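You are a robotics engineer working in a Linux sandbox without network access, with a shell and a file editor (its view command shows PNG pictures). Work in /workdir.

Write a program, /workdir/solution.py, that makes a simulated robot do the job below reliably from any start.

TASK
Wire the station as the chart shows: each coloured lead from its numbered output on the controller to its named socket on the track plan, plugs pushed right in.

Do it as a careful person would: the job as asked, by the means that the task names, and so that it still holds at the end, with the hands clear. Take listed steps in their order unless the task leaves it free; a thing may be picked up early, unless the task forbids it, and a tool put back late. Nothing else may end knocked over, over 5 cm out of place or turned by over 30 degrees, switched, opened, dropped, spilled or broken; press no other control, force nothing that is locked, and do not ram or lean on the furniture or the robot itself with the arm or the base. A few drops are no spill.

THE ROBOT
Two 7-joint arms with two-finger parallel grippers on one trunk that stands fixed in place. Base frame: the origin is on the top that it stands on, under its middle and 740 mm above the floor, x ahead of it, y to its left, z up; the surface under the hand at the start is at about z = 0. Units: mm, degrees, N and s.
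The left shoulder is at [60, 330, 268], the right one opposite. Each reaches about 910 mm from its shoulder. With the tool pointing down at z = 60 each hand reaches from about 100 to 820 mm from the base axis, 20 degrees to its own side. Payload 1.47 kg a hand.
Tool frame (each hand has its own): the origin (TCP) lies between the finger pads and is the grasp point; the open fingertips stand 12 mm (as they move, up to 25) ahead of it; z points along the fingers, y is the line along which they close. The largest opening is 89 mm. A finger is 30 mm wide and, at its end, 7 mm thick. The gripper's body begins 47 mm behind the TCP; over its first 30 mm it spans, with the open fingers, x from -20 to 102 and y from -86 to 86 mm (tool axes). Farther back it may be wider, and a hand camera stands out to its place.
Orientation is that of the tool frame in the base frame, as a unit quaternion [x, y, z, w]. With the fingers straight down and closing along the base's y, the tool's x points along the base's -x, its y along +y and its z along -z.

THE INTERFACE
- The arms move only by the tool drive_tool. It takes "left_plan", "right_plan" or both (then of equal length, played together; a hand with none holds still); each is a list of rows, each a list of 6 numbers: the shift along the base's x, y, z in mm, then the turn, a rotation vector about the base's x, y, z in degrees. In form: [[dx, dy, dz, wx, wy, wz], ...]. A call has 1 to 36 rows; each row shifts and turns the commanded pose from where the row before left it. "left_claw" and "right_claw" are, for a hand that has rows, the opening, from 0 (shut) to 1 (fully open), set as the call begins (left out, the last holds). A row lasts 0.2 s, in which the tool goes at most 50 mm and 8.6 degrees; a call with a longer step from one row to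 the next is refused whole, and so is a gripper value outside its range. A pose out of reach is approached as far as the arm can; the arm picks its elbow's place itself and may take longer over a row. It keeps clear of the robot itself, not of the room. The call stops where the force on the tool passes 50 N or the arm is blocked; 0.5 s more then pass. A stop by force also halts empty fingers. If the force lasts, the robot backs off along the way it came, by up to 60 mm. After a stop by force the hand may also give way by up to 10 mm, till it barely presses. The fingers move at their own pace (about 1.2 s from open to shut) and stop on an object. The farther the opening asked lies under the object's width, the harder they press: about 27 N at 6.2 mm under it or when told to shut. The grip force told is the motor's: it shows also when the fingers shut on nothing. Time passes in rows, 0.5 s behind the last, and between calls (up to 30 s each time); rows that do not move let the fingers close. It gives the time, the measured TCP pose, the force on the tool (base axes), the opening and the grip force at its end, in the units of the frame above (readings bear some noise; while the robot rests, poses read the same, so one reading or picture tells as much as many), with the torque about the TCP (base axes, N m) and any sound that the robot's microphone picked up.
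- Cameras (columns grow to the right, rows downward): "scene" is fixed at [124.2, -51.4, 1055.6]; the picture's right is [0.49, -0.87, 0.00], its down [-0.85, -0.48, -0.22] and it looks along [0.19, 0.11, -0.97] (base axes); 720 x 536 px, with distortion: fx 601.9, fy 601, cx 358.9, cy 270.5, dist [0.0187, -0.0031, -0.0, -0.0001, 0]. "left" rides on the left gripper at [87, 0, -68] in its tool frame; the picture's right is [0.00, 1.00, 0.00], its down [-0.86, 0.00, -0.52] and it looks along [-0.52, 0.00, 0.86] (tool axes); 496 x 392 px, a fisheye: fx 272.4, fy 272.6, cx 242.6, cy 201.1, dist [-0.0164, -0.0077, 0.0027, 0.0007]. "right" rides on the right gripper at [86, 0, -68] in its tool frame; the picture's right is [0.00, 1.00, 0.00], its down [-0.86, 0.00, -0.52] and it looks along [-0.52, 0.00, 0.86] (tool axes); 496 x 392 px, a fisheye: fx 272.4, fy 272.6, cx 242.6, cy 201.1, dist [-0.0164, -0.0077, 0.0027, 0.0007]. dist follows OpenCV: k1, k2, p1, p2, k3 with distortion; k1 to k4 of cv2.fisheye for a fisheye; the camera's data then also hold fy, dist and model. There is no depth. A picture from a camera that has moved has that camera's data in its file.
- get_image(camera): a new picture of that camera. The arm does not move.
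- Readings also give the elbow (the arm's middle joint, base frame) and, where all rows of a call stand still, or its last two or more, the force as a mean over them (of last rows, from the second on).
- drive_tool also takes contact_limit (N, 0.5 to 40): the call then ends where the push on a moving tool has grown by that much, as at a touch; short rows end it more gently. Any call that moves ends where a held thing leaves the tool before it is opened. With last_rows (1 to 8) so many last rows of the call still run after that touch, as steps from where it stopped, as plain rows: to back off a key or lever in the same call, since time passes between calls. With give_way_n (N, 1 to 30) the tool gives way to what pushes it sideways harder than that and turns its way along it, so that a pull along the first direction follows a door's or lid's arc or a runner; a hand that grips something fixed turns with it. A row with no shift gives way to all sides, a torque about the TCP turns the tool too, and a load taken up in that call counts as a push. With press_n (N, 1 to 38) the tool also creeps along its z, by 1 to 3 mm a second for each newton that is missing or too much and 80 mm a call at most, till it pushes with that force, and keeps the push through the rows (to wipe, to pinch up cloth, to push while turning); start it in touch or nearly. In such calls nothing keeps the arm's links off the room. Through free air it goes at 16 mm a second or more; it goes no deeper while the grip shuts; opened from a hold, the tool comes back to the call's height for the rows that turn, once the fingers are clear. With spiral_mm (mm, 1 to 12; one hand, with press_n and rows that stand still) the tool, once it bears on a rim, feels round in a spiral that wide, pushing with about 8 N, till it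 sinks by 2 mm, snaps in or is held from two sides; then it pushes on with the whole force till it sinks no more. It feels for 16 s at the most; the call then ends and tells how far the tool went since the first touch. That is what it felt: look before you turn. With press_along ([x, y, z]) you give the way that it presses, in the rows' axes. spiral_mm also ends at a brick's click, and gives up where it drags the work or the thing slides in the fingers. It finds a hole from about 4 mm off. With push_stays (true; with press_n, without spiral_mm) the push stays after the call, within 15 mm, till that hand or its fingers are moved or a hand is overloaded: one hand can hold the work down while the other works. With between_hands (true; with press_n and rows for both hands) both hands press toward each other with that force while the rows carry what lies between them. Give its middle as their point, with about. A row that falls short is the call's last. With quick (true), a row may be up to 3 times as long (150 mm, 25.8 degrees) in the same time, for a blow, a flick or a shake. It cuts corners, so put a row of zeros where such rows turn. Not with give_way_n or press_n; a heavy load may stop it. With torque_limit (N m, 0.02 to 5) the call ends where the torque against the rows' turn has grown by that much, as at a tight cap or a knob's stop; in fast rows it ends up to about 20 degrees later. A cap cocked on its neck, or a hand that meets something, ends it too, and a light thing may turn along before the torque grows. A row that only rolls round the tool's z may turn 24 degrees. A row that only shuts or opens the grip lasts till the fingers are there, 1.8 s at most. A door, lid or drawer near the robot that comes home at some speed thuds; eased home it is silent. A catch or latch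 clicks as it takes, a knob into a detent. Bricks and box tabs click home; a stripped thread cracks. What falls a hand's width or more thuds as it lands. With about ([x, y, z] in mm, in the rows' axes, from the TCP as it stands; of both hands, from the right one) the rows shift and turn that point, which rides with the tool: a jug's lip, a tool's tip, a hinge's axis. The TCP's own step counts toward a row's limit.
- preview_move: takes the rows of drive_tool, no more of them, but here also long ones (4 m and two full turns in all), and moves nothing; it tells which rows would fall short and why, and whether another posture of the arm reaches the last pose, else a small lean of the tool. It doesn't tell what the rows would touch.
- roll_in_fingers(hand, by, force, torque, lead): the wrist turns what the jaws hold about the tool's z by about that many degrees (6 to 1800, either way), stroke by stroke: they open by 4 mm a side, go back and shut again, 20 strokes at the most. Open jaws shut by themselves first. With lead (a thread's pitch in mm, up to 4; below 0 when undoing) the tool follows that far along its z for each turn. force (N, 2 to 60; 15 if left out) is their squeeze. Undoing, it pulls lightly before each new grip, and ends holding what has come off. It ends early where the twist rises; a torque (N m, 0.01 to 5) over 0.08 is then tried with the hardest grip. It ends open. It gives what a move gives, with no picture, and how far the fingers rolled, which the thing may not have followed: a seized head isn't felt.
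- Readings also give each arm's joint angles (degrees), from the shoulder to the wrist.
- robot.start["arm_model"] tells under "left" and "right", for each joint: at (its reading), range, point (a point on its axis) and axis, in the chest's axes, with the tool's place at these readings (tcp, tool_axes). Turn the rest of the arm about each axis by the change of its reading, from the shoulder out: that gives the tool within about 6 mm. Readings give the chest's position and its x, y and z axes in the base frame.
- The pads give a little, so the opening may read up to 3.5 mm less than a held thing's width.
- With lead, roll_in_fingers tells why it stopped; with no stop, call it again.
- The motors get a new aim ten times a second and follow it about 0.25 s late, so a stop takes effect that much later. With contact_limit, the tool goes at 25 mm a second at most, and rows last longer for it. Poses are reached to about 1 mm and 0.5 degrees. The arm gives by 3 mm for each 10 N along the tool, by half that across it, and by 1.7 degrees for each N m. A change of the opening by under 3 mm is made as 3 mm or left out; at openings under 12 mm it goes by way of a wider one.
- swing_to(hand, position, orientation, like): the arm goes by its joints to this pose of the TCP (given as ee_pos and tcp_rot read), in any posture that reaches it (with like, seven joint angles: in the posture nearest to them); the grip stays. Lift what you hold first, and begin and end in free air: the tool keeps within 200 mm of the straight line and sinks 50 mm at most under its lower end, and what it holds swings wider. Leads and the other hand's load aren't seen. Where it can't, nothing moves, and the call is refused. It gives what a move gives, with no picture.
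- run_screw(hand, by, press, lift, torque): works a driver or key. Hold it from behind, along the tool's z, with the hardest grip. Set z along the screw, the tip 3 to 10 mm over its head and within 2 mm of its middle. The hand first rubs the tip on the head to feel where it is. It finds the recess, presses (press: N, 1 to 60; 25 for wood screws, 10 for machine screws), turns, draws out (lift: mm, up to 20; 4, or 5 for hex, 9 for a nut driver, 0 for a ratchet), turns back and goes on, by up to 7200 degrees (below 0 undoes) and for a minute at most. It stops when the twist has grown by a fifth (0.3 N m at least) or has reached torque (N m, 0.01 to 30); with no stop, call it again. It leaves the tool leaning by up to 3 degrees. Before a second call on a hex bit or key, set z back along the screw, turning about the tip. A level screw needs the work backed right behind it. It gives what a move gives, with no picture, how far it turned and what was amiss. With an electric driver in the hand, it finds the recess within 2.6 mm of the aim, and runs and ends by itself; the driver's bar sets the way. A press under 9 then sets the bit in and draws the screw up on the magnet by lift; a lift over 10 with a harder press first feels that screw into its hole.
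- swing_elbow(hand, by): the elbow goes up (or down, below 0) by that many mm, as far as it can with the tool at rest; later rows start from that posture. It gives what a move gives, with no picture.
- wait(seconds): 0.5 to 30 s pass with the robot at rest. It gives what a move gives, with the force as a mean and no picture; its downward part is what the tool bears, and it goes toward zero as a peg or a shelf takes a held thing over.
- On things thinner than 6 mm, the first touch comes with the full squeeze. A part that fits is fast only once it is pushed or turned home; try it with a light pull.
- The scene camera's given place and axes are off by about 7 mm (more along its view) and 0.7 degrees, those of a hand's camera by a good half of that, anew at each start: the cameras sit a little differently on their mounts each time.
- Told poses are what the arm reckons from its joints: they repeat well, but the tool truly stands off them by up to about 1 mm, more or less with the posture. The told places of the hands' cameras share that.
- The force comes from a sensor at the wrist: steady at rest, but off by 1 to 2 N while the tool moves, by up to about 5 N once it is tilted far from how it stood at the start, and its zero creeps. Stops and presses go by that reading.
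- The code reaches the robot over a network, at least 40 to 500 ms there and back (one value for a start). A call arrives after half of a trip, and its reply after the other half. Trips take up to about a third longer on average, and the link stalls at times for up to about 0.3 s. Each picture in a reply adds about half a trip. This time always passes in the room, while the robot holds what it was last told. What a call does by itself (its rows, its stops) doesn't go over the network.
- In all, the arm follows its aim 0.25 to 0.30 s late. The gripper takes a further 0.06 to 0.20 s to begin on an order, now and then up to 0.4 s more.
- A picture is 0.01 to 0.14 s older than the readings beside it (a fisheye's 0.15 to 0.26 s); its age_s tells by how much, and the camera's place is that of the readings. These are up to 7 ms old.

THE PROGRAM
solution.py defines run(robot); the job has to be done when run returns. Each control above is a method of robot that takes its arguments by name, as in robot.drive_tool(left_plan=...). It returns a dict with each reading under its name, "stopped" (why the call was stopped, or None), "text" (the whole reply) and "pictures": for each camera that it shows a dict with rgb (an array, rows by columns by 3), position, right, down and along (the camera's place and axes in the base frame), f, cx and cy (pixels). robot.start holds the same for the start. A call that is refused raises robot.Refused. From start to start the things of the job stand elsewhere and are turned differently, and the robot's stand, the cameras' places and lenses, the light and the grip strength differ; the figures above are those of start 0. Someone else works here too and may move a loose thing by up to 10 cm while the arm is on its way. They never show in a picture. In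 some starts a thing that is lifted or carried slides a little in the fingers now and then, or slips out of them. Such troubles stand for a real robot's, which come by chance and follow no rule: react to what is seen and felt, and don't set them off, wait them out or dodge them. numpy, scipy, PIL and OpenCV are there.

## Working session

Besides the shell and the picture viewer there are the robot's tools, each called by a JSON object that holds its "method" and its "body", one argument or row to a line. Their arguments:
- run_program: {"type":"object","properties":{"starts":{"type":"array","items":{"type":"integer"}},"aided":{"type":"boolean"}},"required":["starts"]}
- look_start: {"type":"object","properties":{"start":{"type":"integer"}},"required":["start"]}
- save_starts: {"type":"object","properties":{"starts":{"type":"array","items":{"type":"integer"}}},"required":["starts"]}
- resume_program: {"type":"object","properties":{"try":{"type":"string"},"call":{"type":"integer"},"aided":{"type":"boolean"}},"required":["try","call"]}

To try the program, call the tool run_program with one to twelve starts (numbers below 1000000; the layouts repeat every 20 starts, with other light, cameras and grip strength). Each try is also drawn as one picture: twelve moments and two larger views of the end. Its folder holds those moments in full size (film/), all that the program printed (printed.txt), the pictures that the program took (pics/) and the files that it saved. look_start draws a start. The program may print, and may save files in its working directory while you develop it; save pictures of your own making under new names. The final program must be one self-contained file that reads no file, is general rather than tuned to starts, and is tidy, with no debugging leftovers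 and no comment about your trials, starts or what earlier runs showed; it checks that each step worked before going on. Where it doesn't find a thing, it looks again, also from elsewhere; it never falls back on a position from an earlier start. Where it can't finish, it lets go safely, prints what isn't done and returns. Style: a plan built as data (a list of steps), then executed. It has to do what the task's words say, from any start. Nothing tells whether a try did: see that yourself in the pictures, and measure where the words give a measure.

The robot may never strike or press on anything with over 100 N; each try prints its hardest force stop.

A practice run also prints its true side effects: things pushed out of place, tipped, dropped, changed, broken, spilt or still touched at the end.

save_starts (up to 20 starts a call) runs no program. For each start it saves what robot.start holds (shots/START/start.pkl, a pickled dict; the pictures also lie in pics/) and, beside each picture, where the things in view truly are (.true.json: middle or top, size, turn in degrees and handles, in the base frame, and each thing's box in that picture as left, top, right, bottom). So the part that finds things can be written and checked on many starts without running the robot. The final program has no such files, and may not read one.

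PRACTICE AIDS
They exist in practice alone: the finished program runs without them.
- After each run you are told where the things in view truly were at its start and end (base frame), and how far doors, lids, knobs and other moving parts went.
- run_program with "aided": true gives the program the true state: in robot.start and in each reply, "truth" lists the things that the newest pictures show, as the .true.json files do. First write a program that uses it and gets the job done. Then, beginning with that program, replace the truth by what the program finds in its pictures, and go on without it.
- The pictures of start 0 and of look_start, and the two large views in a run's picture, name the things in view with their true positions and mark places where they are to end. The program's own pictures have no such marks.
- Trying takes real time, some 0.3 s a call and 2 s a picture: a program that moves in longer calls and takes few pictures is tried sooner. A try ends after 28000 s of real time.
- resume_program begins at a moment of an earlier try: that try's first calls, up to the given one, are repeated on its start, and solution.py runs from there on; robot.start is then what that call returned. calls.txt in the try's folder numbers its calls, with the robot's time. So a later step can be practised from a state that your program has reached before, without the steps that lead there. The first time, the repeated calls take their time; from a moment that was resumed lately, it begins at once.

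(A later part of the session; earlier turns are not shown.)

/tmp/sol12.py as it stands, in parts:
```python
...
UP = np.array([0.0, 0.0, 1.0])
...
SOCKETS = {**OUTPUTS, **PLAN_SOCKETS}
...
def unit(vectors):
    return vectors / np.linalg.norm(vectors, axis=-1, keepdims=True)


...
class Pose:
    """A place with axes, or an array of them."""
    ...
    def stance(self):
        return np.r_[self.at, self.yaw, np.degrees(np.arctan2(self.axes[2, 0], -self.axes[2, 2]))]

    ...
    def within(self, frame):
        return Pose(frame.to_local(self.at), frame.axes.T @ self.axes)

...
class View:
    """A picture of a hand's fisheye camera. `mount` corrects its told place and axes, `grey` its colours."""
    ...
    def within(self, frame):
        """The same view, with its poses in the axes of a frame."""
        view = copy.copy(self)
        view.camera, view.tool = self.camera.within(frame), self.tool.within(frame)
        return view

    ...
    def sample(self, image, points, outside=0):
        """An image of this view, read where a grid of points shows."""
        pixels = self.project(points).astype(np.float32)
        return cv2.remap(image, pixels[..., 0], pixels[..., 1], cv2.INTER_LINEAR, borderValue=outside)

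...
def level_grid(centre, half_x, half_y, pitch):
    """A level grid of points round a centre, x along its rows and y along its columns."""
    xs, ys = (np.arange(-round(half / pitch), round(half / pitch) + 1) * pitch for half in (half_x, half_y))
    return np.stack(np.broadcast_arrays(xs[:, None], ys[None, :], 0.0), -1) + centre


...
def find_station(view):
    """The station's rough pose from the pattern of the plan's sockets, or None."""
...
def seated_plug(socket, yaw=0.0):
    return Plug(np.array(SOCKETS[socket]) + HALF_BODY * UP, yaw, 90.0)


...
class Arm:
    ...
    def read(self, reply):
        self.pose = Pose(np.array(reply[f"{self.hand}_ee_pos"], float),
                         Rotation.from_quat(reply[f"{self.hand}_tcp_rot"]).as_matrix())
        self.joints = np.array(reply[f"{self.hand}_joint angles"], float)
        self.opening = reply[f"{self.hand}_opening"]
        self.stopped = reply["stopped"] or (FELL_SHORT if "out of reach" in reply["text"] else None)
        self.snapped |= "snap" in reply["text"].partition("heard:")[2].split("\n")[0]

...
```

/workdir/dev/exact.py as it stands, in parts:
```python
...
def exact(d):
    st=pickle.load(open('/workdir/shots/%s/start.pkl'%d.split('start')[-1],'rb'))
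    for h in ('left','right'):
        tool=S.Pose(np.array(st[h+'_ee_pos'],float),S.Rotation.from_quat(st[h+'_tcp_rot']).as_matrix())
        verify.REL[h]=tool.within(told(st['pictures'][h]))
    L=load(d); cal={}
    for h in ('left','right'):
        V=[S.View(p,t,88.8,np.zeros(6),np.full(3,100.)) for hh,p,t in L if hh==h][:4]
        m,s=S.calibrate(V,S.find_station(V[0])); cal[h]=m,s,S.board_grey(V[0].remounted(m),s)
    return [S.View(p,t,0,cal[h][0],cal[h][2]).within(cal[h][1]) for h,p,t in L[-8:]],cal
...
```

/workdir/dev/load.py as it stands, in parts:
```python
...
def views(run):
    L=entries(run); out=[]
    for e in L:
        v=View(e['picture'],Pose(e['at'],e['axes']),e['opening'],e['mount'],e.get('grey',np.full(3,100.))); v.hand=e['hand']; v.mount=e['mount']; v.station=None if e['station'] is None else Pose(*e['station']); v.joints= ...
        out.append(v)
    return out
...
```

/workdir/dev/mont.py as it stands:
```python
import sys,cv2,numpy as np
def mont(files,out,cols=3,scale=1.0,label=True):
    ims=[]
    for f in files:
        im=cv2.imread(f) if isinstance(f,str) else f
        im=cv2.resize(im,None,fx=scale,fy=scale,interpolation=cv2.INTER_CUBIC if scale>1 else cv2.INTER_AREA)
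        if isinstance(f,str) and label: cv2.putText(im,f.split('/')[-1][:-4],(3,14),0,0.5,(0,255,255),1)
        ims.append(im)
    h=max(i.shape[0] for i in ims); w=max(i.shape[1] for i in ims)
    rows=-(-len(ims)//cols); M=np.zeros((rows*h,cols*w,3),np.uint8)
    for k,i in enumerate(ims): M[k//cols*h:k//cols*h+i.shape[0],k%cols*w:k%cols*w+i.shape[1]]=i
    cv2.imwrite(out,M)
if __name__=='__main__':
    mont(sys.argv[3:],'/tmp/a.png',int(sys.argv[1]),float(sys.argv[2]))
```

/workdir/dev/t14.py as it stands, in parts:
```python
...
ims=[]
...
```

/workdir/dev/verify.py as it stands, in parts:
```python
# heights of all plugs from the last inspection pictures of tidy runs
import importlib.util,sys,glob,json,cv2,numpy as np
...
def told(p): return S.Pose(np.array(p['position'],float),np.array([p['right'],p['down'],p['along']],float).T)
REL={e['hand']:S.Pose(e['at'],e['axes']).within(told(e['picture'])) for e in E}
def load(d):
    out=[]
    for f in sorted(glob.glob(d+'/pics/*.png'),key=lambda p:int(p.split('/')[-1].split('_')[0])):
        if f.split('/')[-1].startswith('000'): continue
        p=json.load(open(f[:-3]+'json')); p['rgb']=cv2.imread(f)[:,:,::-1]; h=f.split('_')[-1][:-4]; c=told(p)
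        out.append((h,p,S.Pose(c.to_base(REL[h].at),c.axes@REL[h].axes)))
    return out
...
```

```bash
cd /workdir/dev; cat ex046.txt; grep -v "swing at\|look #" ../runs/048_start267/trace.txt | cut -c1-170 | head -90; cat zoomd.py
```

```text
263 o1:-0.3 LOOP:0.2 o2:-0.1 YARD:0.0 o3:-0.1 MAIN:-1.0 o4:-0.0 EAST:-0.3 o5:-0.1 WEST:-0.2 o6:-0.2 LAMPS:-0.2 o7:0.2 SIGNAL:-0.3
264 o1:-0.0 LOOP:0.4 o2:-0.1 YARD:-0.0 o3:-0.1 MAIN:0.1 o4:0.0 EAST:0.0 o5:-0.2 WEST:0.8 o6:-0.8 LAMPS:0.3 o7:-0.6 SIGNAL:0.2
265 o1:-0.1 LOOP:-0.5 o2:0.2 YARD:-0.7 o3:0.2 MAIN:-1.0 o4:0.1 EAST:-0.2 o5:0.4 WEST:0.2 o6:0.3 LAMPS:0.2 o7:0.4 SIGNAL:-0.0
266 o1:-0.4 LOOP:0.1 o2:0.1 YARD:0.0 o3:-0.3 MAIN:0.1 o4:0.1 EAST:0.2 o5:-0.1 WEST:0.5 o6:0.0 LAMPS:-0.3 o7:0.6 SIGNAL:0.2
268 o1:-0.1 LOOP:0.5 o2:0.1 YARD:0.5 o3:0.1 MAIN:-0.3 o4:0.3 EAST:0.9 o5:0.1 WEST:0.4 o6:-0.4 LAMPS:-0.2 o7:0.1 SIGNAL:0.9
269 o1:-0.0 LOOP:0.9 o2:0.2 YARD:0.2 o3:-0.1 MAIN:0.4 o4:0.4 EAST:0.4 o5:-0.1 WEST:0.2 o6:0.0 LAMPS:-0.7 o7:0.1 SIGNAL:0.1
272 o1:0.1 LOOP:-0.1 o2:0.5 YARD:-0.1 o3:-0.3 MAIN:0.1 o4:0.1 EAST:-0.0 o5:-0.0 WEST:-0.1 o6:0.1 LAMPS:0.1 o7:0.4 SIGNAL:0.1
274 o1:-0.3 LOOP:-0.5 o2:0.0 YARD:-0.3 o3:0.1 MAIN:0.3 o4:-0.0 EAST:-0.3 o5:0.2 WEST:-1.9 o6:0.3 LAMPS:0.3 o7:0.3 SIGNAL:0.1
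276 o1:-0.4 LOOP:0.4 o2:-0.1 YARD:-0.2 o3:-0.2 MAIN:0.2 o4:0.0 EAST:0.4 o5:-0.2 WEST:0.6 o6:-0.2 LAMPS:0.2 o7:-0.1 SIGNAL:-0.1
277 o1:0.3 LOOP:0.5 o2:0.4 YARD:-0.1 o3:-0.3 MAIN:0.4 o4:0.3 EAST:-0.1 o5:0.1 WEST:0.4 o6:-0.3 LAMPS:-0.8 o7:0.3 SIGNAL:0.1
279 o1:-0.1 LOOP:0.1 o2:-0.1 YARD:0.3 o3:-0.0 MAIN:0.7 o4:0.2 EAST:0.2 o5:-0.0 WEST:-0.6 o6:-0.2 LAMPS:-0.2 o7:0.1 SIGNAL:-0.4
181 o1:0.1 LOOP:1.0 o2:0.4 YARD:0.2 o3:0.0 MAIN:0.8 o4:-0.2 EAST:0.2 o5:-0.1 WEST:1.6 o6:0.2 LAMPS:0.5 o7:0.1 SIGNAL:-0.0
182 o1:-0.5 LOOP:-0.1 o2:-0.1 YARD:-0.9 o3:0.1 MAIN:0.1 o4:0.2 EAST:0.1 o5:0.1 WEST:1.0 o6:-0.5 LAMPS:-0.1 o7:-0.1 SIGNAL:-0.1
197 o1:-0.6 LOOP:-0.3 o2:0.3 YARD:0.1 o3:0.0 MAIN:-0.2 o4:0.3 EAST:-0.1 o5:0.5 WEST:-1.9 o6:-0.2 LAMPS:1.6 o7:0.3 SIGNAL:-0.3
194 o1:0.1 LOOP:-0.2 o2:0.3 YARD:0.4 o3:-0.4 MAIN:-0.5 o4:-0.2 EAST:0.4 o5:-0.1 WEST:0.4 o6:-0.5 LAMPS:0.3 o7:0.1 SIGNAL:1.0
212 o1:-0.1 LOOP:0.3 o2:-0.1 YARD:-0.0 o3:0.1 MAIN:0.6 o4:-0.0 EAST:0.2 o5:0.3 WEST:-0.3 o6:0.0 LAMPS:-0.8 o7:0.3 SIGNAL:-0.6
== press white EAST
r 0.42 s20 k90 | l 0.51 s20 k90 | r 0.81 s25 k90 | l 0.85 s25 k90
   .3 t1504 r n=1  at 288.0 -0.4 154.8 err -0.6 0.1 -0.2/0.2 F 0.2 0.1 1.2 op 22.9 J [60, 3, 2, 125, -14, 68, -35] 
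   .4 t1507 r n=5 {'contact_limit': 6} at 288.7 -0.7 110.0 err 0.1 -0.2 -0.2/0.2 F 0.0 0.0 1.3 op 22.9 J [60, 8, 2, 128, -16, 61, -33] 
   .5 t1510 r n=5 {'contact_limit': 6} at 292.0 -13.6 73.3 err -0.1 0.1 0.7/0.2 F -0.5 -0.1 3.6 op 22.9 J [58, 10, 2, 131, -17, 54, -32] 
   .6 t1511 r n=2  at 291.7 -13.5 72.6 err -0.4 0.3 0.6/0.2 F -0.5 0.0 3.1 op 22.9 J [59, 10, 2, 131, -17, 54, -32] 
   .7 t1512 r n=1  at 292.0 -13.4 71.5 err -0.1 0.4 -0.5/0.2 F 0.6 0.3 2.0 op 12.0 J [59, 10, 2, 131, -18, 54, -32] 
    taken at 0.9
   .8 t1515 r n=17 {'contact_limit': 25} at 292.3 -12.9 71.0 err 0.2 0.9 22.4/0.4 F -0.1 -0.5 4.9 op 12.0 J [58, 11, 2, 131, -18, 55, -32] stopped in row 10 (right hand):
    push 25 short 0.4 [-0.7  0.4] 
   .9 t1517 r n=1  at 291.7 -13.8 70.4 err -0.6 -0.9 -0.6/0.6 F -0.9 0.2 2.6 op 22.9 J [58, 11, 2, 131, -17, 54, -32] 
   .10 t1518 r n=1 {'contact_limit': 6} at 292.5 -14.3 72.6 err 0.4 -0.6 -1.0/0.4 F -0.2 0.4 1.2 op 22.9 J [58, 10, 2, 132, -18, 54, -32] 
  comb 1
   .11 t1520 r n=19 {'contact_limit': 3} at 292.0 -14.1 70.2 err -0.1 -0.4 21.6/0.3 F -0.6 0.0 3.1 op 22.9 J [58, 11, 2, 132, -18, 54, -32] stopped in row 5 (right hand):
    push 3 short -0.4 [ 0.4 -0.2] 
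   .12 t1520 r n=1  at 291.9 -14.0 70.6 err -0.1 0.1 -0.3/0.0 F -0.3 0.1 2.3 op 22.9 J [58, 10, 2, 132, -18, 54, -32] 
   .13 t1523 r n=8 {'contact_limit': 6} at 301.4 -49.3 71.1 err 0.2 -0.4 0.2/0.0 F 0.0 0.6 1.2 op 22.9 J [56, 6, 1, 137, -19, 52, -34] 
   .14 t1524 r n=2 {'contact_limit': 6} at 301.0 -49.4 76.1 err -0.2 -0.5 -0.8/0.1 F 0.1 0.4 1.1 op 22.9 J [56, 6, 1, 137, -19, 52, -34] 
   .15 t1527 r n=4 {'contact_limit': 6} at 291.8 -14.2 72.1 err -0.3 -0.5 -0.5/0.5 F 0.5 -0.1 1.1 op 23.1 J [58, 10, 3, 131, -18, 54, -32] 
   .16 t1528 r n=2  at 292.1 -14.4 72.3 err -0.2 -1.2 -0.9/0.5 F 0.3 0.0 1.2 op 22.9 J [58, 10, 3, 131, -18, 54, -32] 
   .17 t1530 r n=1  at 293.1 -14.2 72.4 err 0.8 -1.0 -0.8/0.4 F -0.7 -0.8 1.2 op 12.0 J [58, 11, 3, 131, -18, 54, -32] 
    taken at 1.8
   .18 t1532 r n=18 {'contact_limit': 25} at 293.1 -14.0 72.1 err 0.8 -0.8 23.5/0.3 F -0.8 -1.6 4.6 op 12.0 J [57, 11, 3, 131, -18, 55, -32] stopped in row 9 (right hand)
    push 25 short 1.5 [0.6 0.9] 
   .19 t1534 r n=1  at 293.1 -14.0 71.0 err 0.0 0.0 -1.1/0.8 F 0.0 0.1 1.4 op 22.9 J [57, 11, 3, 131, -18, 54, -33] 
   .20 t1536 r n=6 {'contact_limit': 6} at 301.3 -48.1 73.2 err 0.0 0.4 -0.4/0.6 F -0.1 0.5 1.2 op 22.9 J [55, 6, 2, 137, -19, 52, -34] 
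  comb -1
   .21 t1538 r n=19 {'contact_limit': 3} at 301.2 -47.6 66.7 err -0.1 0.9 18.1/0.5 F -0.1 -0.1 2.0 op 22.9 J [55, 7, 2, 137, -19, 51, -34] stopped in row 7 (right hand): 
    push 3 short -3.9 [35.1  0.2] 
   .22 t1539 r n=1  at 301.3 -47.7 67.7 err 0.1 -0.1 0.3/0.1 F 0.0 0.2 1.2 op 22.9 J [55, 7, 2, 137, -19, 51, -34] 
   .23 t1542 r n=8 {'contact_limit': 6} at 291.3 -13.1 67.4 err -0.7 -0.3 0.0/0.1 F 0.4 -0.4 1.6 op 23.1 J [57, 11, 4, 132, -18, 53, -32] 
   .24 t1543 r n=2 {'contact_limit': 6} at 291.5 -13.3 73.5 err -0.5 -0.5 0.1/0.1 F 0.1 0.0 1.2 op 22.9 J [57, 10, 4, 132, -18, 54, -32] 
   .25 t1544 r n=1 {'contact_limit': 6} at 291.9 -14.1 73.0 err -0.2 -0.4 0.4/0.5 F 0.1 0.0 1.1 op 22.9 J [57, 10, 4, 131, -18, 54, -32] 
   .26 t1546 r n=1  at 292.1 -13.5 72.7 err 0.0 0.2 0.1/0.3 F 1.2 -0.3 2.8 op 12.0 J [57, 10, 4, 131, -18, 54, -32] 
    taken at 2.1
   .27 t1549 r n=18 {'contact_limit': 25} at 292.0 -12.7 72.1 err -0.1 1.0 23.5/0.6 F 0.5 -1.2 5.3 op 12.0 J [57, 11, 4, 130, -18, 55, -31] stopped in row 11 (right hand)
    push 25 short 1.5 [-1.   0.2] 
   .28 t1551 r n=1  at 292.0 -12.8 72.1 err 0.0 -0.1 0.0/0.2 F 0.0 0.0 1.2 op 22.9 J [57, 11, 4, 131, -18, 55, -31] 
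   .29 t1553 r n=5 {'contact_limit': 6} at 287.7 -0.6 108.8 err -0.7 -1.5 -0.7/0.6 F 0.0 0.3 1.2 op 22.9 J [57, 8, 5, 127, -16, 61, -33] 
   .30 t1556 r n=5 {'contact_limit': 6} at 288.0 -0.8 154.0 err -0.4 -1.7 -1.0/0.6 F 0.1 0.2 1.0 op 22.9 J [57, 4, 6, 125, -15, 68, -35] 
   .31 t1562 r n=14 {'contact_limit': 4} at 287.7 -0.9 249.2 err -0.7 -1.8 -0.8/0.8 F 0.3 -0.7 0.6 op 22.9 J [53, -14, 2, 129, 1, 65, -51] 
   .32 t1563 r n=1  at 287.7 -0.8 248.9 err -0.7 -1.7 -1.1/0.8 F 0.3 -0.7 0.6 op 0.0 J [53, -14, 2, 129, 1, 65, -51] 
  let go at 249 opening 0 
  fits {'output 3': '0.59/1.00', 'MAIN': '0.57/0.53', 'output 6': '0.49/0.99', 'LAMPS': '0.63/0.97', 'output 2': '0.63/1.00', 'YARD': '0.46/0.63', 'output 5': '0.68/1.00'
  seated? {'output 3': -0.19999999999999832, 'MAIN': -0.39999999999999947, 'output 6': 0.1500000000000027, 'LAMPS': -0.19999999999999807, 'output 2': 0.2000000000000023, 
== press white EAST
r 0.36 s20 k0 | l 0.51 s20 k0 | r 0.77 s25 k0 | l 0.85 s25 k0
   .70 t1627 r n=1  at 288.5 -0.5 154.5 err -0.1 -0.0 -0.5/0.2 F 0.1 0.1 1.0 op 22.9 J [24, 4, 39, 124, -17, 68, -33] 
   .71 t1629 r n=5 {'contact_limit': 6} at 288.6 -0.7 109.5 err 0.0 -0.2 -0.7/0.1 F 0.1 0.1 1.2 op 22.9 J [25, 10, 38, 127, -22, 62, -28] 
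   .72 t1632 r n=5 {'contact_limit': 6} at 292.1 -13.1 73.1 err 0.0 0.6 0.5/0.2 F -0.5 -0.1 3.3 op 22.9 J [25, 13, 36, 130, -26, 57, -26] 
   .73 t1633 r n=2  at 292.3 -13.8 72.5 err 0.3 0.5 0.3/0.2 F -1.1 0.1 3.4 op 22.9 J [25, 13, 36, 131, -26, 57, -26] 
   .74 t1635 r n=1  at 292.2 -14.1 71.8 err 0.2 0.2 -0.4/0.2 F -0.1 0.2 1.3 op 12.0 J [25, 13, 36, 131, -26, 57, -26] 
    taken at 1.2
   .75 t1637 r n=18 {'contact_limit': 25} at 292.2 -13.6 71.5 err 0.2 0.7 22.9/0.6 F -0.6 -2.0 4.7 op 12.0 J [25, 14, 36, 130, -26, 58, -25] stopped in row 9 (right hand)
    push 25 short 0.9 [-0.   0.2] 
   .76 t1639 r n=1  at 292.2 -13.5 72.0 err 0.0 0.1 0.5/0.1 F -1.0 -0.1 2.6 op 22.9 J [25, 14, 36, 130, -26, 57, -25] 
   .77 t1640 r n=1 {'contact_limit': 6} at 292.4 -14.4 72.4 err 0.3 -0.7 -1.2/0.6 F -0.3 0.7 2.2 op 22.9 J [24, 13, 36, 131, -25, 56, -26] 
  comb 1
   .78 t1642 r n=19 {'contact_limit': 3} at 292.1 -14.1 71.7 err 0.0 -0.4 23.1/0.7 F -0.7 -0.4 2.9 op 22.9 J [24, 13, 36, 131, -26, 56, -26] stopped in row 4 (right hand)
    push 3 short 1.1 [ 0.4 -0.1] 
   .79 t1643 r n=1  at 292.1 -14.1 71.9 err 0.0 0.0 -0.5/0.0 F -0.3 -0.2 2.3 op 22.9 J [24, 13, 36, 131, -26, 56, -26] 
   .80 t1645 r n=8 {'contact_limit': 6} at 301.5 -50.2 71.7 err 0.2 -1.3 -0.7/0.2 F 0.0 0.4 1.1 op 22.9 J [21, 8, 35, 137, -24, 53, -31] 
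   .81 t1646 r n=2 {'contact_limit': 6} at 301.3 -49.6 78.5 err -0.0 -0.7 0.1/0.2 F 0.0 0.4 0.9 op 22.9 J [21, 6, 36, 137, -23, 53, -32] 
   .82 t1649 r n=5 {'contact_limit': 6} at 292.0 -14.1 71.6 err -0.1 -0.4 -1.0/0.3 F 0.4 -0.4 1.8 op 23.1 J [25, 13, 36, 130, -26, 57, -26] 
   .83 t1650 r n=2  at 292.0 -14.4 72.7 err -0.1 -1.1 -1.0/0.3 F 0.3 -0.5 1.3 op 23.1 J [25, 13, 36, 130, -26, 57, -26] 
   .84 t1652 r n=1  at 292.2 -14.3 72.8 err 0.1 -1.0 -0.9/0.3 F 0.6 -0.3 1.5 op 12.0 J [25, 13, 36, 130, -26, 57, -26] 
    taken at 2.2
   .85 t1654 r n=19 {'contact_limit': 25} at 292.4 -13.6 72.5 err 0.3 -0.3 23.9/1.0 F 0.0 -1.7 4.4 op 12.0 J [25, 14, 36, 130, -26, 58, -25] stopped in row 10 (right hand
    push 25 short 1.9 [0.  0.4] 
   .86 t1656 r n=1  at 292.4 -14.1 71.4 err 0.0 -0.5 -1.1/1.0 F -0.4 -0.3 1.8 op 22.9 J [25, 13, 36, 130, -26, 57, -26] 
   .87 t1658 r n=6 {'contact_limit': 6} at 301.6 -49.2 72.8 err 0.3 -0.7 -0.8/0.7 F 0.0 0.1 1.3 op 22.9 J [21, 8, 35, 136, -24, 53, -32] 
  comb -1
   .88 t1660 r n=19 {'contact_limit': 3} at 301.3 -48.7 67.0 err 0.0 -0.2 18.4/0.7 F -0.1 0.1 1.6 op 22.9 J [22, 9, 35, 137, -24, 53, -31] stopped in row 7 (right hand): 
    push 3 short -3.6 [36.2 -0. ] 
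   .89 t1661 r n=1  at 301.4 -48.6 67.9 err 0.1 0.1 0.2/0.0 F 0.1 0.4 1.2 op 22.9 J [22, 9, 35, 136, -24, 53, -31] 
   .90 t1664 r n=8 {'contact_limit': 6} at 291.6 -13.9 67.7 err -0.5 -0.0 0.0/0.0 F 0.2 -0.2 1.2 op 22.9 J [25, 14, 36, 131, -26, 56, -26] 
   .91 t1665 r n=2 {'contact_limit': 6} at 291.1 -13.7 73.2 err -1.0 0.2 -0.5/0.0 F 0.1 -0.1 1.0 op 22.9 J [25, 13, 36, 131, -25, 56, -27] 
   .92 t1666 r n=1 {'contact_limit': 6} at 291.2 -13.5 72.0 err -0.9 0.2 -0.6/0.4 F 0.2 -0.2 1.1 op 22.9 J [25, 13, 36, 131, -26, 56, -26] 
   .93 t1667 r n=2  at 292.9 -13.8 73.1 err -0.0 0.1 -0.2/0.5 F 0.0 -0.2 1.0 op 22.9 J [25, 13, 36, 131, -26, 56, -26] 
   .94 t1669 r n=1  at 292.6 -13.9 73.0 err -0.3 -0.0 -0.3/0.5 F -0.8 -0.4 1.3 op 12.0 J [25, 13, 36, 131, -26, 56, -26] 
    taken at 2.4
   .95 t1672 r n=18 {'contact_limit': 25} at 292.7 -13.4 72.7 err -0.2 0.5 24.1/0.7 F -1.2 -2.4 4.4 op 12.0 J [25, 13, 36, 130, -26, 57, -25] stopped in row 9 (right hand
    push 25 short 2.1 [-0.1  0.7] 
   .96 t1674 r n=1  at 292.6 -13.4 72.7 err -0.1 0.0 0.0/0.2 F -0.1 -0.1 1.2 op 22.9 J [25, 13, 36, 130, -26, 57, -25] 
   .97 t1676 r n=5 {'contact_limit': 6} at 288.6 0.3 109.3 err -0.6 0.2 -0.9/0.9 F -0.1 -0.1 0.9 op 22.9 J [25, 10, 38, 127, -22, 62, -28] 
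   .98 t1679 r n=5 {'contact_limit': 6} at 288.8 0.4 154.6 err -0.4 0.3 -0.4/0.9 F 0.1 -0.4 0.9 op 22.9 J [25, 4, 38, 124, -17, 68, -33] 
   .99 t1685 r n=14 {'contact_limit': 4} at 289.1 -0.5 249.3 err -0.1 -0.6 -0.7/1.0 F 0.4 -0.6 0.5 op 22.9 J [23, -16, 29, 128, 9, 66, -58] 
   .100 t1686 r n=1  at 289.0 -0.6 248.9 err -0.2 -0.7 -1.1/1.1 F 0.4 -0.5 0.5 op 0.0 J [23, -16, 29, 128, 9, 66, -58] 
  let go at 249 opening 0 
  fits {'output 3': '0.60/1.00', 'MAIN': '0.56/0.55', 'output 6': '0.49/0.98', 'LAMPS': '0.62/0.98', 'output 2': '0.63/1.00', 'YARD': '0.44/0.63', 'output 5': '0.64/1.00'
# python3 zoomd.py SOCKET run... : last inspection of debug runs
from load import *
def zooms(V,sock,label,n=4,px=0.15):
    p=seated_plug(sock); ims=[]
    for v in sorted(V,key=lambda v:np.linalg.norm(v.camera.at-p.centre))[:n]:
        ax=np.array([-UP,unit(np.cross(UP,v.camera.at-p.centre)),np.zeros(3)])
        im=np.clip(v.sample(v.rgb,level_grid(np.zeros(3),25,15,px)@ax+p.centre)*110,0,255).astype(np.uint8)[:,:,::-1].copy(); cv2.putText(im,label,(3,14),0,0.5,(0,0,255),1)
        ims.append(im)
    return ims
ims=[]
for r in sys.argv[2:]: ims+=zooms([v.within(v.station) for v in views(r)[-8:]],sys.argv[1],r)
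mont(ims,'/tmp/a.png',4 if len(ims)<=12 else 8,1.0)
```

```bash
cd /workdir/dev; grep "seated?" ../runs/048_start267/trace.txt | grep -o "'EAST': [-0-9.]*"; cat > z48.py <<'EOF'
from load import *
def zooms(V,sock,n=8,px=0.25):
    p=seated_plug(sock); ims=[]
    for v in sorted(V,key=lambda v:np.linalg.norm(v.camera.at-p.centre))[:n]:
        ax=np.array([-UP,unit(np.cross(UP,v.camera.at-p.centre)),np.zeros(3)])
        im=np.clip(v.sample(v.rgb,level_grid(np.zeros(3),55,38,px)@ax+p.centre+15*UP)*110,0,255).astype(np.uint8)[:,:,::-1].copy(); cv2.putText(im,str(v.camera.at.round().astype(int)),(3,14),0,0.5,(0,0,255),1)
        ims.append(im)
    return ims
mont(zooms([v.within(v.station) for v in views(sys.argv[1])[-8:]],'EAST'),'/tmp/a.png',4,1.0)
EOF
python3 z48.py 048_start267
```

```text
'EAST': 1.0500000000000034
'EAST': 0.900000000000003
```

View /tmp/a.png

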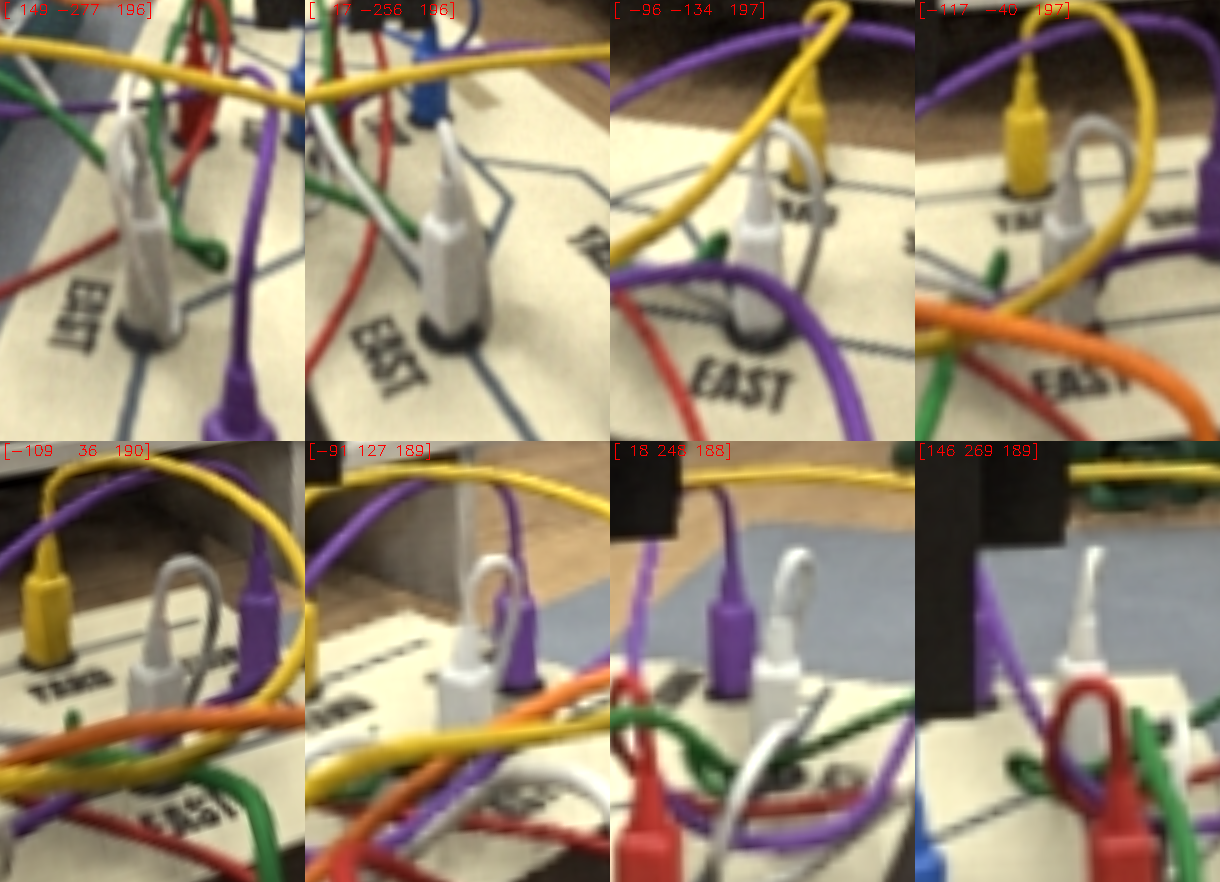

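```bash
cd /workdir/dev; cat > t81.py <<'EOF'
from verify import *
from mont import mont
import verify
d='/workdir/runs/046_start267'
st=pickle.load(open('/workdir/shots/267/start.pkl','rb'))
for h in ('left','right'):
    tool=S.Pose(np.array(st[h+'_ee_pos'],float),S.Rotation.from_quat(st[h+'_tcp_rot']).as_matrix()); verify.REL[h]=tool.within(told(st['pictures'][h]))
L=load(d); N=sorted(n for n in (int(f.split('/')[-1].split('_')[0]) for f in glob.glob(d+'/pics/*.png')) if n)
stn=S.Pose(np.array([184.,55,0]),np.eye(3)); ims=[]
for (h,p,t),n in zip(L,N):
    t=t.within(stn); s=min(S.SOCKETS,key=lambda s:np.linalg.norm(t.at[:2]-S.SOCKETS[s][:2]))
    hover=abs(t.at[2]-156)<4 and t.stance[4]<-15 and np.linalg.norm(t.at[:2]-S.SOCKETS[s][:2])<20
    if hover: print(n,h,s,t.stance[3:].round(0),end='; ')
    if hover and s=='EAST':
        i=N.index(n)
        for j in (i-2,i-1,i): 
            im=L[j][1]['rgb'][:,:,::-1].copy(); cv2.putText(im,str(N[j]),(3,20),0,0.7,(0,0,255),2); ims.append(im)
mont(ims,'/tmp/a.png',3,1.0)
EOF
SOL=/tmp/sol12.py python3 t81.py; echo; cat > t82.py <<'EOF'
import glob
for d in sorted(glob.glob('/workdir/runs/0[2-4]*/trace.txt')):
    if int(d.split('/')[-2][:3]) not in (27,32,35,39,45): continue
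    key=None; ev={}
    for l in open(d):
        if l.startswith('== '): key=l[3:].strip()
        if l.startswith('  carry'): yaw=float(l.split()[2]); ev.setdefault(key,[]).append('%.0f'%yaw)
        if 'does not go in' in l and key in ev: ev[key][-1]+='X'
    for k,v in ev.items():
        if any('X' in x for x in v): print(d.split('/')[-2],k,v)
EOF
python3 t82.py
```

```text
141 left output 3 [ 75. -42.]; 183 right WEST [-15. -35.]; 307 left LOOP [-60. -25.]; 439 left output 4 [-15. -30.]; 558 right YARD [-75. -25.]; 603 right output 2 [ 15. -30.]; 644 left LAMPS [-45. -20.]; 689 right output 6 [ 15. -30.]; 
035_start143 orange LAMPS ['-46X', '-1X', '29']
039_start207 yellow output 2 ['15X', '46X', '15']
045_start235 green WEST ['-47X', '-2X', '-47']
Traceback (most recent call last):
  File "/workdir/dev/t81.py", line 18, in <module>
    mont(ims,'/tmp/a.png',3,1.0)
    ~~~~^^^^^^^^^^^^^^^^^^^^^^^^
  File "/workdir/dev/mont.py", line 9, in mont
    h=max(i.shape[0] for i in ims); w=max(i.shape[1] for i in ims)
ValueError: max() iterable argument is empty
```

View /tmp/a.png

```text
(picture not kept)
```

```bash
cd /workdir/dev; sed -i 's/abs(t.at\[2\]-156)<4/t.at[2]<180/; s/\[:2\])<20$/[:2])<30/; s/for j in (i-2,i-1,i)/for j in (i-1,i)/; s/mont(ims,.\/tmp\/a.png.,3,1.0)/mont(ims,"\/tmp\/a.png",2,1.2)/' t81.py; SOL=/tmp/sol12.py python3 t81.py; grep -n "def sighted_seat" -B16 src/50_job.py | head -5; grep -c "does not go in" ../runs/04[0-6]*/printed.txt | grep -v ":0"
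```

```text
87 left MAIN [  5. -35.]; 141 left output 3 [ 75. -42.]; 183 right WEST [-15. -35.]; 225 left output 5 [ 45. -35.]; 262 left output 1 [ 45. -35.]; 307 left LOOP [-60. -25.]; 351 left output 7 [ 15. -35.]; 402 left SIGNAL [ 45. -42.]; 439 left output 4 [-15. -30.]; 483 left EAST [-60. -35.]; 520 right EAST [-75. -42.]; 558 right YARD [-75. -25.]; 603 right output 2 [ 15. -30.]; 644 left LAMPS [-45. -20.]; 689 right output 6 [ 15. -30.]; 718 left output 2 [-35. -30.]; 721 left output 3 [ -0. -30.]; 729 right SIGNAL [ 90. -30.]; 736 right output 6 [ 35. -30.]; 740 right output 5 [ -0. -30.]; 247-        """Bring the held plug over the goal that is easiest to get to; returns the stance that puts it there."""
248-        start = arm.aim.stance
249-        ends = np.array([hold.stance_for(goal.to_base(arm.station)) for goal in goals])
250-        costs = delivery_costs(arm, arm.joints[None], start, raised(ends, 1.5), self.obstacles(arm), self.cords(arm))[0]
251-        costs -= [goal.score for goal in goals]
../runs/045_start235/printed.txt:1
../runs/046_start267/printed.txt:1
../runs/046_start269/printed.txt:2
../runs/046_start277/printed.txt:1
```

View /tmp/a.png

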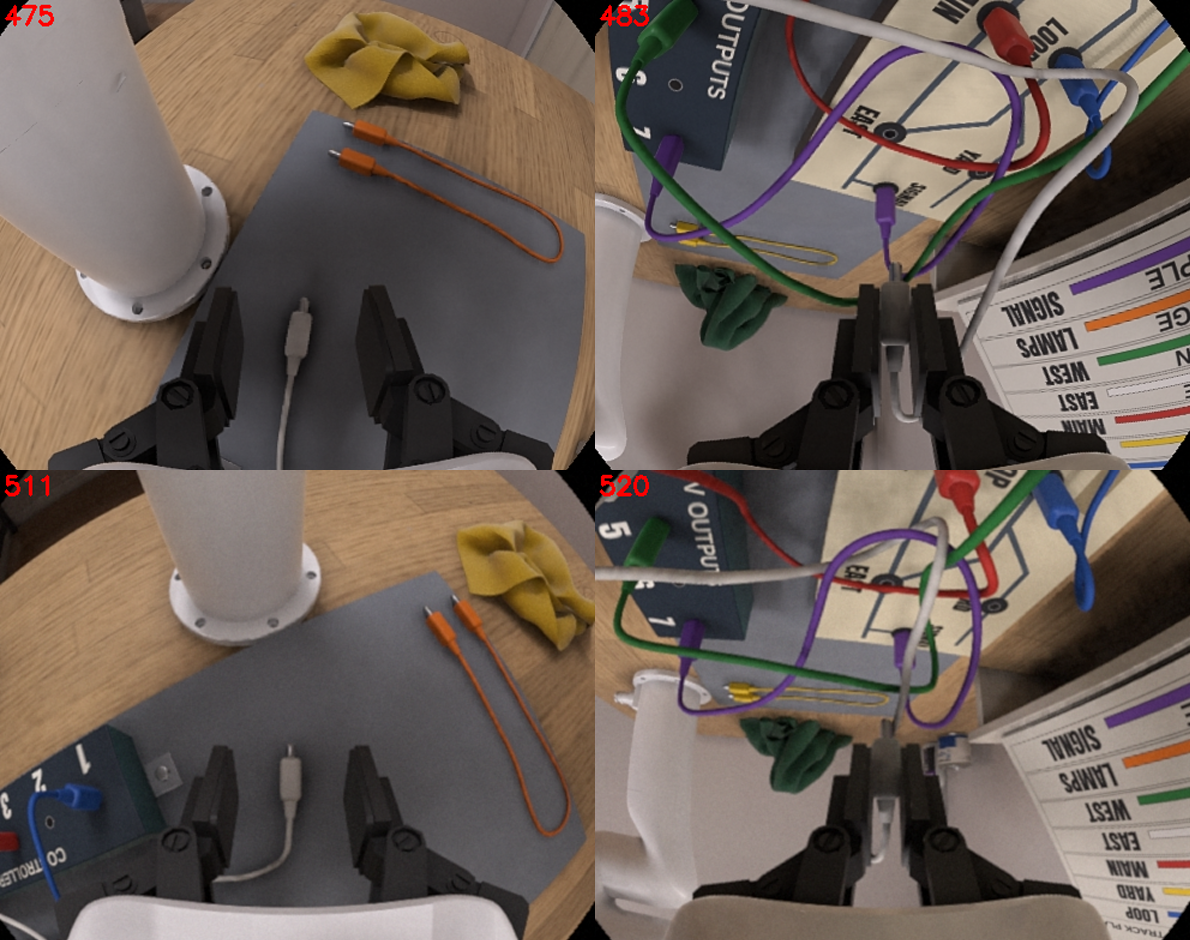

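```bash
cd /workdir/dev; awk '/^== green WEST/{c++} c==1' ../runs/045_start235/trace.txt | grep -v "swing at\|look #" | grep -v "^   \." | cut -c1-150 | head -40; cat > t83.py <<'EOF'
from verify import *
from mont import mont
import verify
ims=[]
for run,socks in (('046_start269',('output 7','SIGNAL')),('046_start277',('output 2',))):
    d='/workdir/runs/'+run
    st=pickle.load(open('/workdir/shots/%s/start.pkl'%run[-3:],'rb'))
    for h in ('left','right'):
        tool=S.Pose(np.array(st[h+'_ee_pos'],float),S.Rotation.from_quat(st[h+'_tcp_rot']).as_matrix()); verify.REL[h]=tool.within(told(st['pictures'][h]))
    L=load(d); N=sorted(n for n in (int(f.split('/')[-1].split('_')[0]) for f in glob.glob(d+'/pics/*.png')) if n)
    stn=S.find_station(S.View(L[0][1],L[0][2],88.8,np.zeros(6),np.full(3,100.)))
    for (h,p,t),n in list(zip(L,N))[:-8]:
        t=t.within(stn); s=min(S.SOCKETS,key=lambda s:np.linalg.norm(t.at[:2]-S.SOCKETS[s][:2]))
        if t.at[2]<180 and t.stance[4]<-15 and np.linalg.norm(t.at[:2]-S.SOCKETS[s][:2])<35:
            print(n,h,s,t.stance[3:].round(0),end='; ')
            if s in socks:
                im=p['rgb'][:,:,::-1].copy(); cv2.putText(im,'%s %d %s'%(run[-3:],n,s),(3,20),0,0.7,(0,0,255),2); ims.append(im)
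    print()
mont(ims,'/tmp/a.png',3,1.0)
EOF
SOL=/tmp/sol12.py python3 t83.py
```

```text
== green WEST
  plug? green 2 [ -6.6 221.2  18.9] yaw 0.1 pitch -3.1  1.00 0.84
  plug? green 2 [ -6.6 188.2  18.8] yaw 0.1 pitch -3.4  1.00 0.86
r 0.18 s42 k0 | l 0.22 s42 k0 | r 0.40 s35 k0 | l 0.42 s35 k0
  close look [0.5 0.  0. ] -0.0 0.87
  down to [0.1 0.2 0.6] touched 1.7
  carry yaw -47 cost 0.06 best -47
  socket [0.3 0.4 0. ]
  hop (0, 0)
    push 3.5 short 9.7 [-0.4  0.3] 
    push 9 short 9.5 [-0.6  0.7] 
    push 16 short 9.4 [-1.5  0.6] 
  hop (-2.5, 0)
    push 3.5 short 9.6 [-2.5  0.5] 
    push 9 short 5.6 [-2.5  0.4] 
    push 16 short 4.7 [-3.4  1.2] 
    push 25 short 1.9 [-4.7  0.4] 
TROUBLE (holding) the plug does not go in
  carry yaw -2 cost 0.06 best -2
  let go at 251 opening 0 
TROUBLE the plug does not go in
80 right WEST [-45. -42.]; 128 left output 5 [ 14. -42.]; 170 right MAIN [-25. -35.]; 216 left output 3 [ 30. -42.]; 256 right output 1 [ -0. -42.]; 304 right LOOP [-106.  -30.]; 344 left output 7 [-15. -42.]; 386 left output 7 [ -0. -20.]; 427 left SIGNAL [ 45. -35.]; 479 right SIGNAL [-46. -35.]; 516 left output 4 [ 14. -35.]; 561 right EAST [-75. -42.]; 598 right YARD [-75. -30.]; 642 right output 2 [-16. -42.]; 681 left LAMPS [-45. -42.]; 727 right output 6 [-16. -30.]; 
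80 right MAIN [-10. -35.]; 130 left output 3 [ 46. -42.]; 169 left WEST [-45. -35.]; 207 left output 5 [ 16. -35.]; 244 left output 1 [ 61. -35.]; 291 right LOOP [-75. -25.]; 330 left output 7 [ 16. -42.]; 378 left SIGNAL [ 46. -42.]; 418 left output 4 [ 15. -30.]; 467 right EAST [-60. -35.]; 504 right YARD [-75. -25.]; 550 right output 2 [ 15. -35.]; 589 right output 2 [ 15. -42.]; 629 left LAMPS [-60. -42.]; 673 left output 6 [  0. -30.]; 
```

View /tmp/a.png

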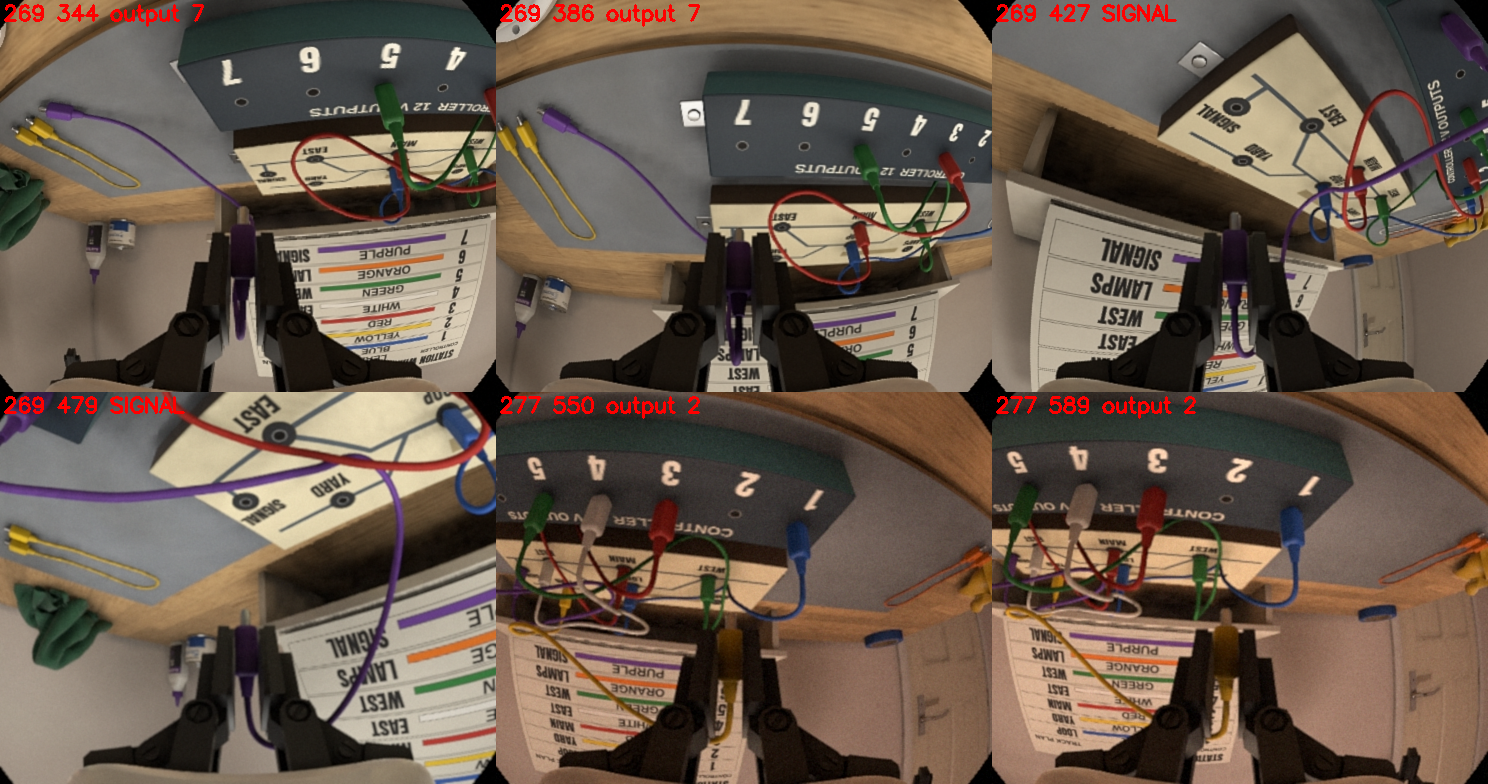

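```bash
cd /workdir/dev; grep -n "def push_again" -A48 src/50_job.py; grep -n "def push_home" -A26 src/50_job.py; grep -n "def standing_heights" -A32 src/20_plugs.py
```

```text
428:    def push_again(self, plug, height):
429-        """Push a standing plug home, and once more after combing each way for a cord that may lie under it."""
430-        route = self.best_route(plug, [replace(plug, yaw=plug.yaw + skew) for skew in STANDING_SKEWS], PLUGGING_SLANTS)
431-        if route is None:
432-            raise Trouble("no hand can take the plug where it stands")
433-        arm, yaw = route.arm, plug.yaw + route.skew
434-        seat = Hold.ideal(route.slant).stance_for(replace(plug, yaw=yaw).to_base(arm.station))
435-        back = drawn_back(raised(seat, height))
436-        self.set_out(route)
437-        arm.move(lifted(back), opening=RELEASE_OPENING)
438-        try:
439-            arm.move(back, speed=0.2, contact_limit=6)
440-            arm.snapped = False
441-            self.take_and_push(arm, seat, height)
442-            plug.yaw = yaw
443-            if height > SNAP_HEIGHT and not arm.snapped:
444-                raise Trouble("the plug does not go in")
445-            for way in (1, -1):
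446-                with suppress(Trouble):
447-                    self.comb(arm, seat, way)
448-                    self.take_and_push(arm, seat, PINCH_HEIGHT)
449-        finally:
450-            self.let_go(arm)
451-
452-    def press(self, colour, socket):
453-        """Push home a plug that does not look right in. One that may be out and is not felt in place is loose again."""
454-        note("== press", colour, socket)
455-        height = self.proud[colour, socket]
456-        shows = np.isfinite(height)
457-        try:
458-            self.push_again(self.seated[colour][socket], max(height, PINCH_HEIGHT) if shows else PINCH_HEIGHT)
459-        except Trouble as trouble:
460-            if height <= SNAP_HEIGHT and not isinstance(trouble, Missing):
461-                raise
462-            note("UNSEATED", trouble)
463-            self.loose[colour].append(self.seated[colour].pop(socket))
464-            self.hidden.discard(socket)
465-            del self.pressed[socket]
466-        else:
467-            self.pressed[socket] += 1
468-            if not shows:
469-                self.hidden.add(socket)
470-
471-    # ---- the plans
472-
473-    def preparation(self):
474-        plan = []
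475-        for arm in self.arms:
476-            plan += [Step(f"find the station with the {arm.hand} camera", partial(self.locate_station, arm)),
276:    def push_home(self, arm, seat):
277-        """Push the held plug into the socket under it, feeling for the hole in small hops, until it snaps."""
278-        for hop in HOPS:
279-            over = raised(seat + np.r_[turn("z", seat[3])[:, :2] @ hop, 0, 0], PIN + 5)
280-            if arm.move(over, speed=0.15, contact_limit=8) == FELL_SHORT:
281-                break
282-            arm.settle(over)
283-            note("  hop", hop)
284-            mouth = min(self.push(arm, seat, 3.5), PIN + 1.5)
285-            self.push(arm, seat, 9)
286-            entered = arm.snapped or self.push(arm, seat, 16) < mouth - 1.5
287-            if entered and not arm.snapped:
288-                self.push(arm, seat, FIRM_PUSH)
289-            if arm.snapped:
290-                self.push(arm, seat, FIRM_PUSH)
291-                return
292-            arm.shift((over[2] - arm.aim.at[2]) * UP, 0.1)
293-            if entered or not arm.holds_plug:
294-                break
295-        raise Trouble("the plug does not go in")
296-
297-    def take_and_push(self, arm, seat, height):
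298-        """Take a standing plug, with the hand at a height over the stance that seats it, and push it down."""
299-        stance = raised(seat, height)
300-        if arm.move(stance, speed=0.2, contact_limit=6):
301-            raise Trouble("the fingers met something over the plug")
302-        arm.settle(stance)
231:def standing_heights(views, plugs):
232-    """How far over its seat each plug (by colour and socket) shows in low views; infinite if it does not show."""
233-    heights, fine = np.arange(-2, 9.1, 0.5), np.arange(-2, 9, 0.05)
234-    fits, fills, feet = ({key: [] for key in plugs} for _ in range(3))
235-    for view in views:
236-        evidence = colour_evidence(view)
237-        found = {key: outline_fits(view, evidence[key[0]], plug) for key, plug in plugs.items()
238-                 if np.linalg.norm(view.camera.at - plug.centre) < 330 and unit(view.camera.at - plug.centre)[2] < 0.8}
239-        for key, fit in found.items():
240-            common = sum(found.values())[4:23, 2:-2]  # what all plugs share is the view's own error
241-            row, column = np.unravel_index(common.argmax(), common.shape)
242-            fits[key].append(fit[row:row + len(heights), column:column + 5].max(1))
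243-            body = upright_grid(view, plugs[key].centre + 3 * UP, 8, 4)
244-            fills[key].append(view.sample(evidence[key[0]], body).clip(0).mean())
245-            feet[key].append(colour_by_foot(view, evidence[key[0]], plugs[key], row, column))
246-    note("  fits", {key[1]: "%.2f/%.2f" % (np.max(fit), np.median(fills[key])) for key, fit in fits.items() if fit})
247-
248-    def height(key):
249-        least_fill = 0.2 if key[1] in PLAN_SOCKETS else 0.5  # cords hide more of a plug on the track plan
250-        if not fits[key] or np.max(fits[key]) <= 0.08 or np.median(fills[key]) <= least_fill:
251-            return np.inf
252-        fitted = fine[CubicSpline(heights, sum(fits[key]))(fine).argmax()] - OUTLINE_SHIFTS[key[1]]
253-        cord_at_foot = key[0] != "white" and np.percentile(feet[key], 25) > 0.15  # its own cord would mask a gap
254-        return max(fitted, PROUD_HEIGHT) if cord_at_foot else fitted
255-
256-    return {key: height(key) for key in plugs}
257-
```

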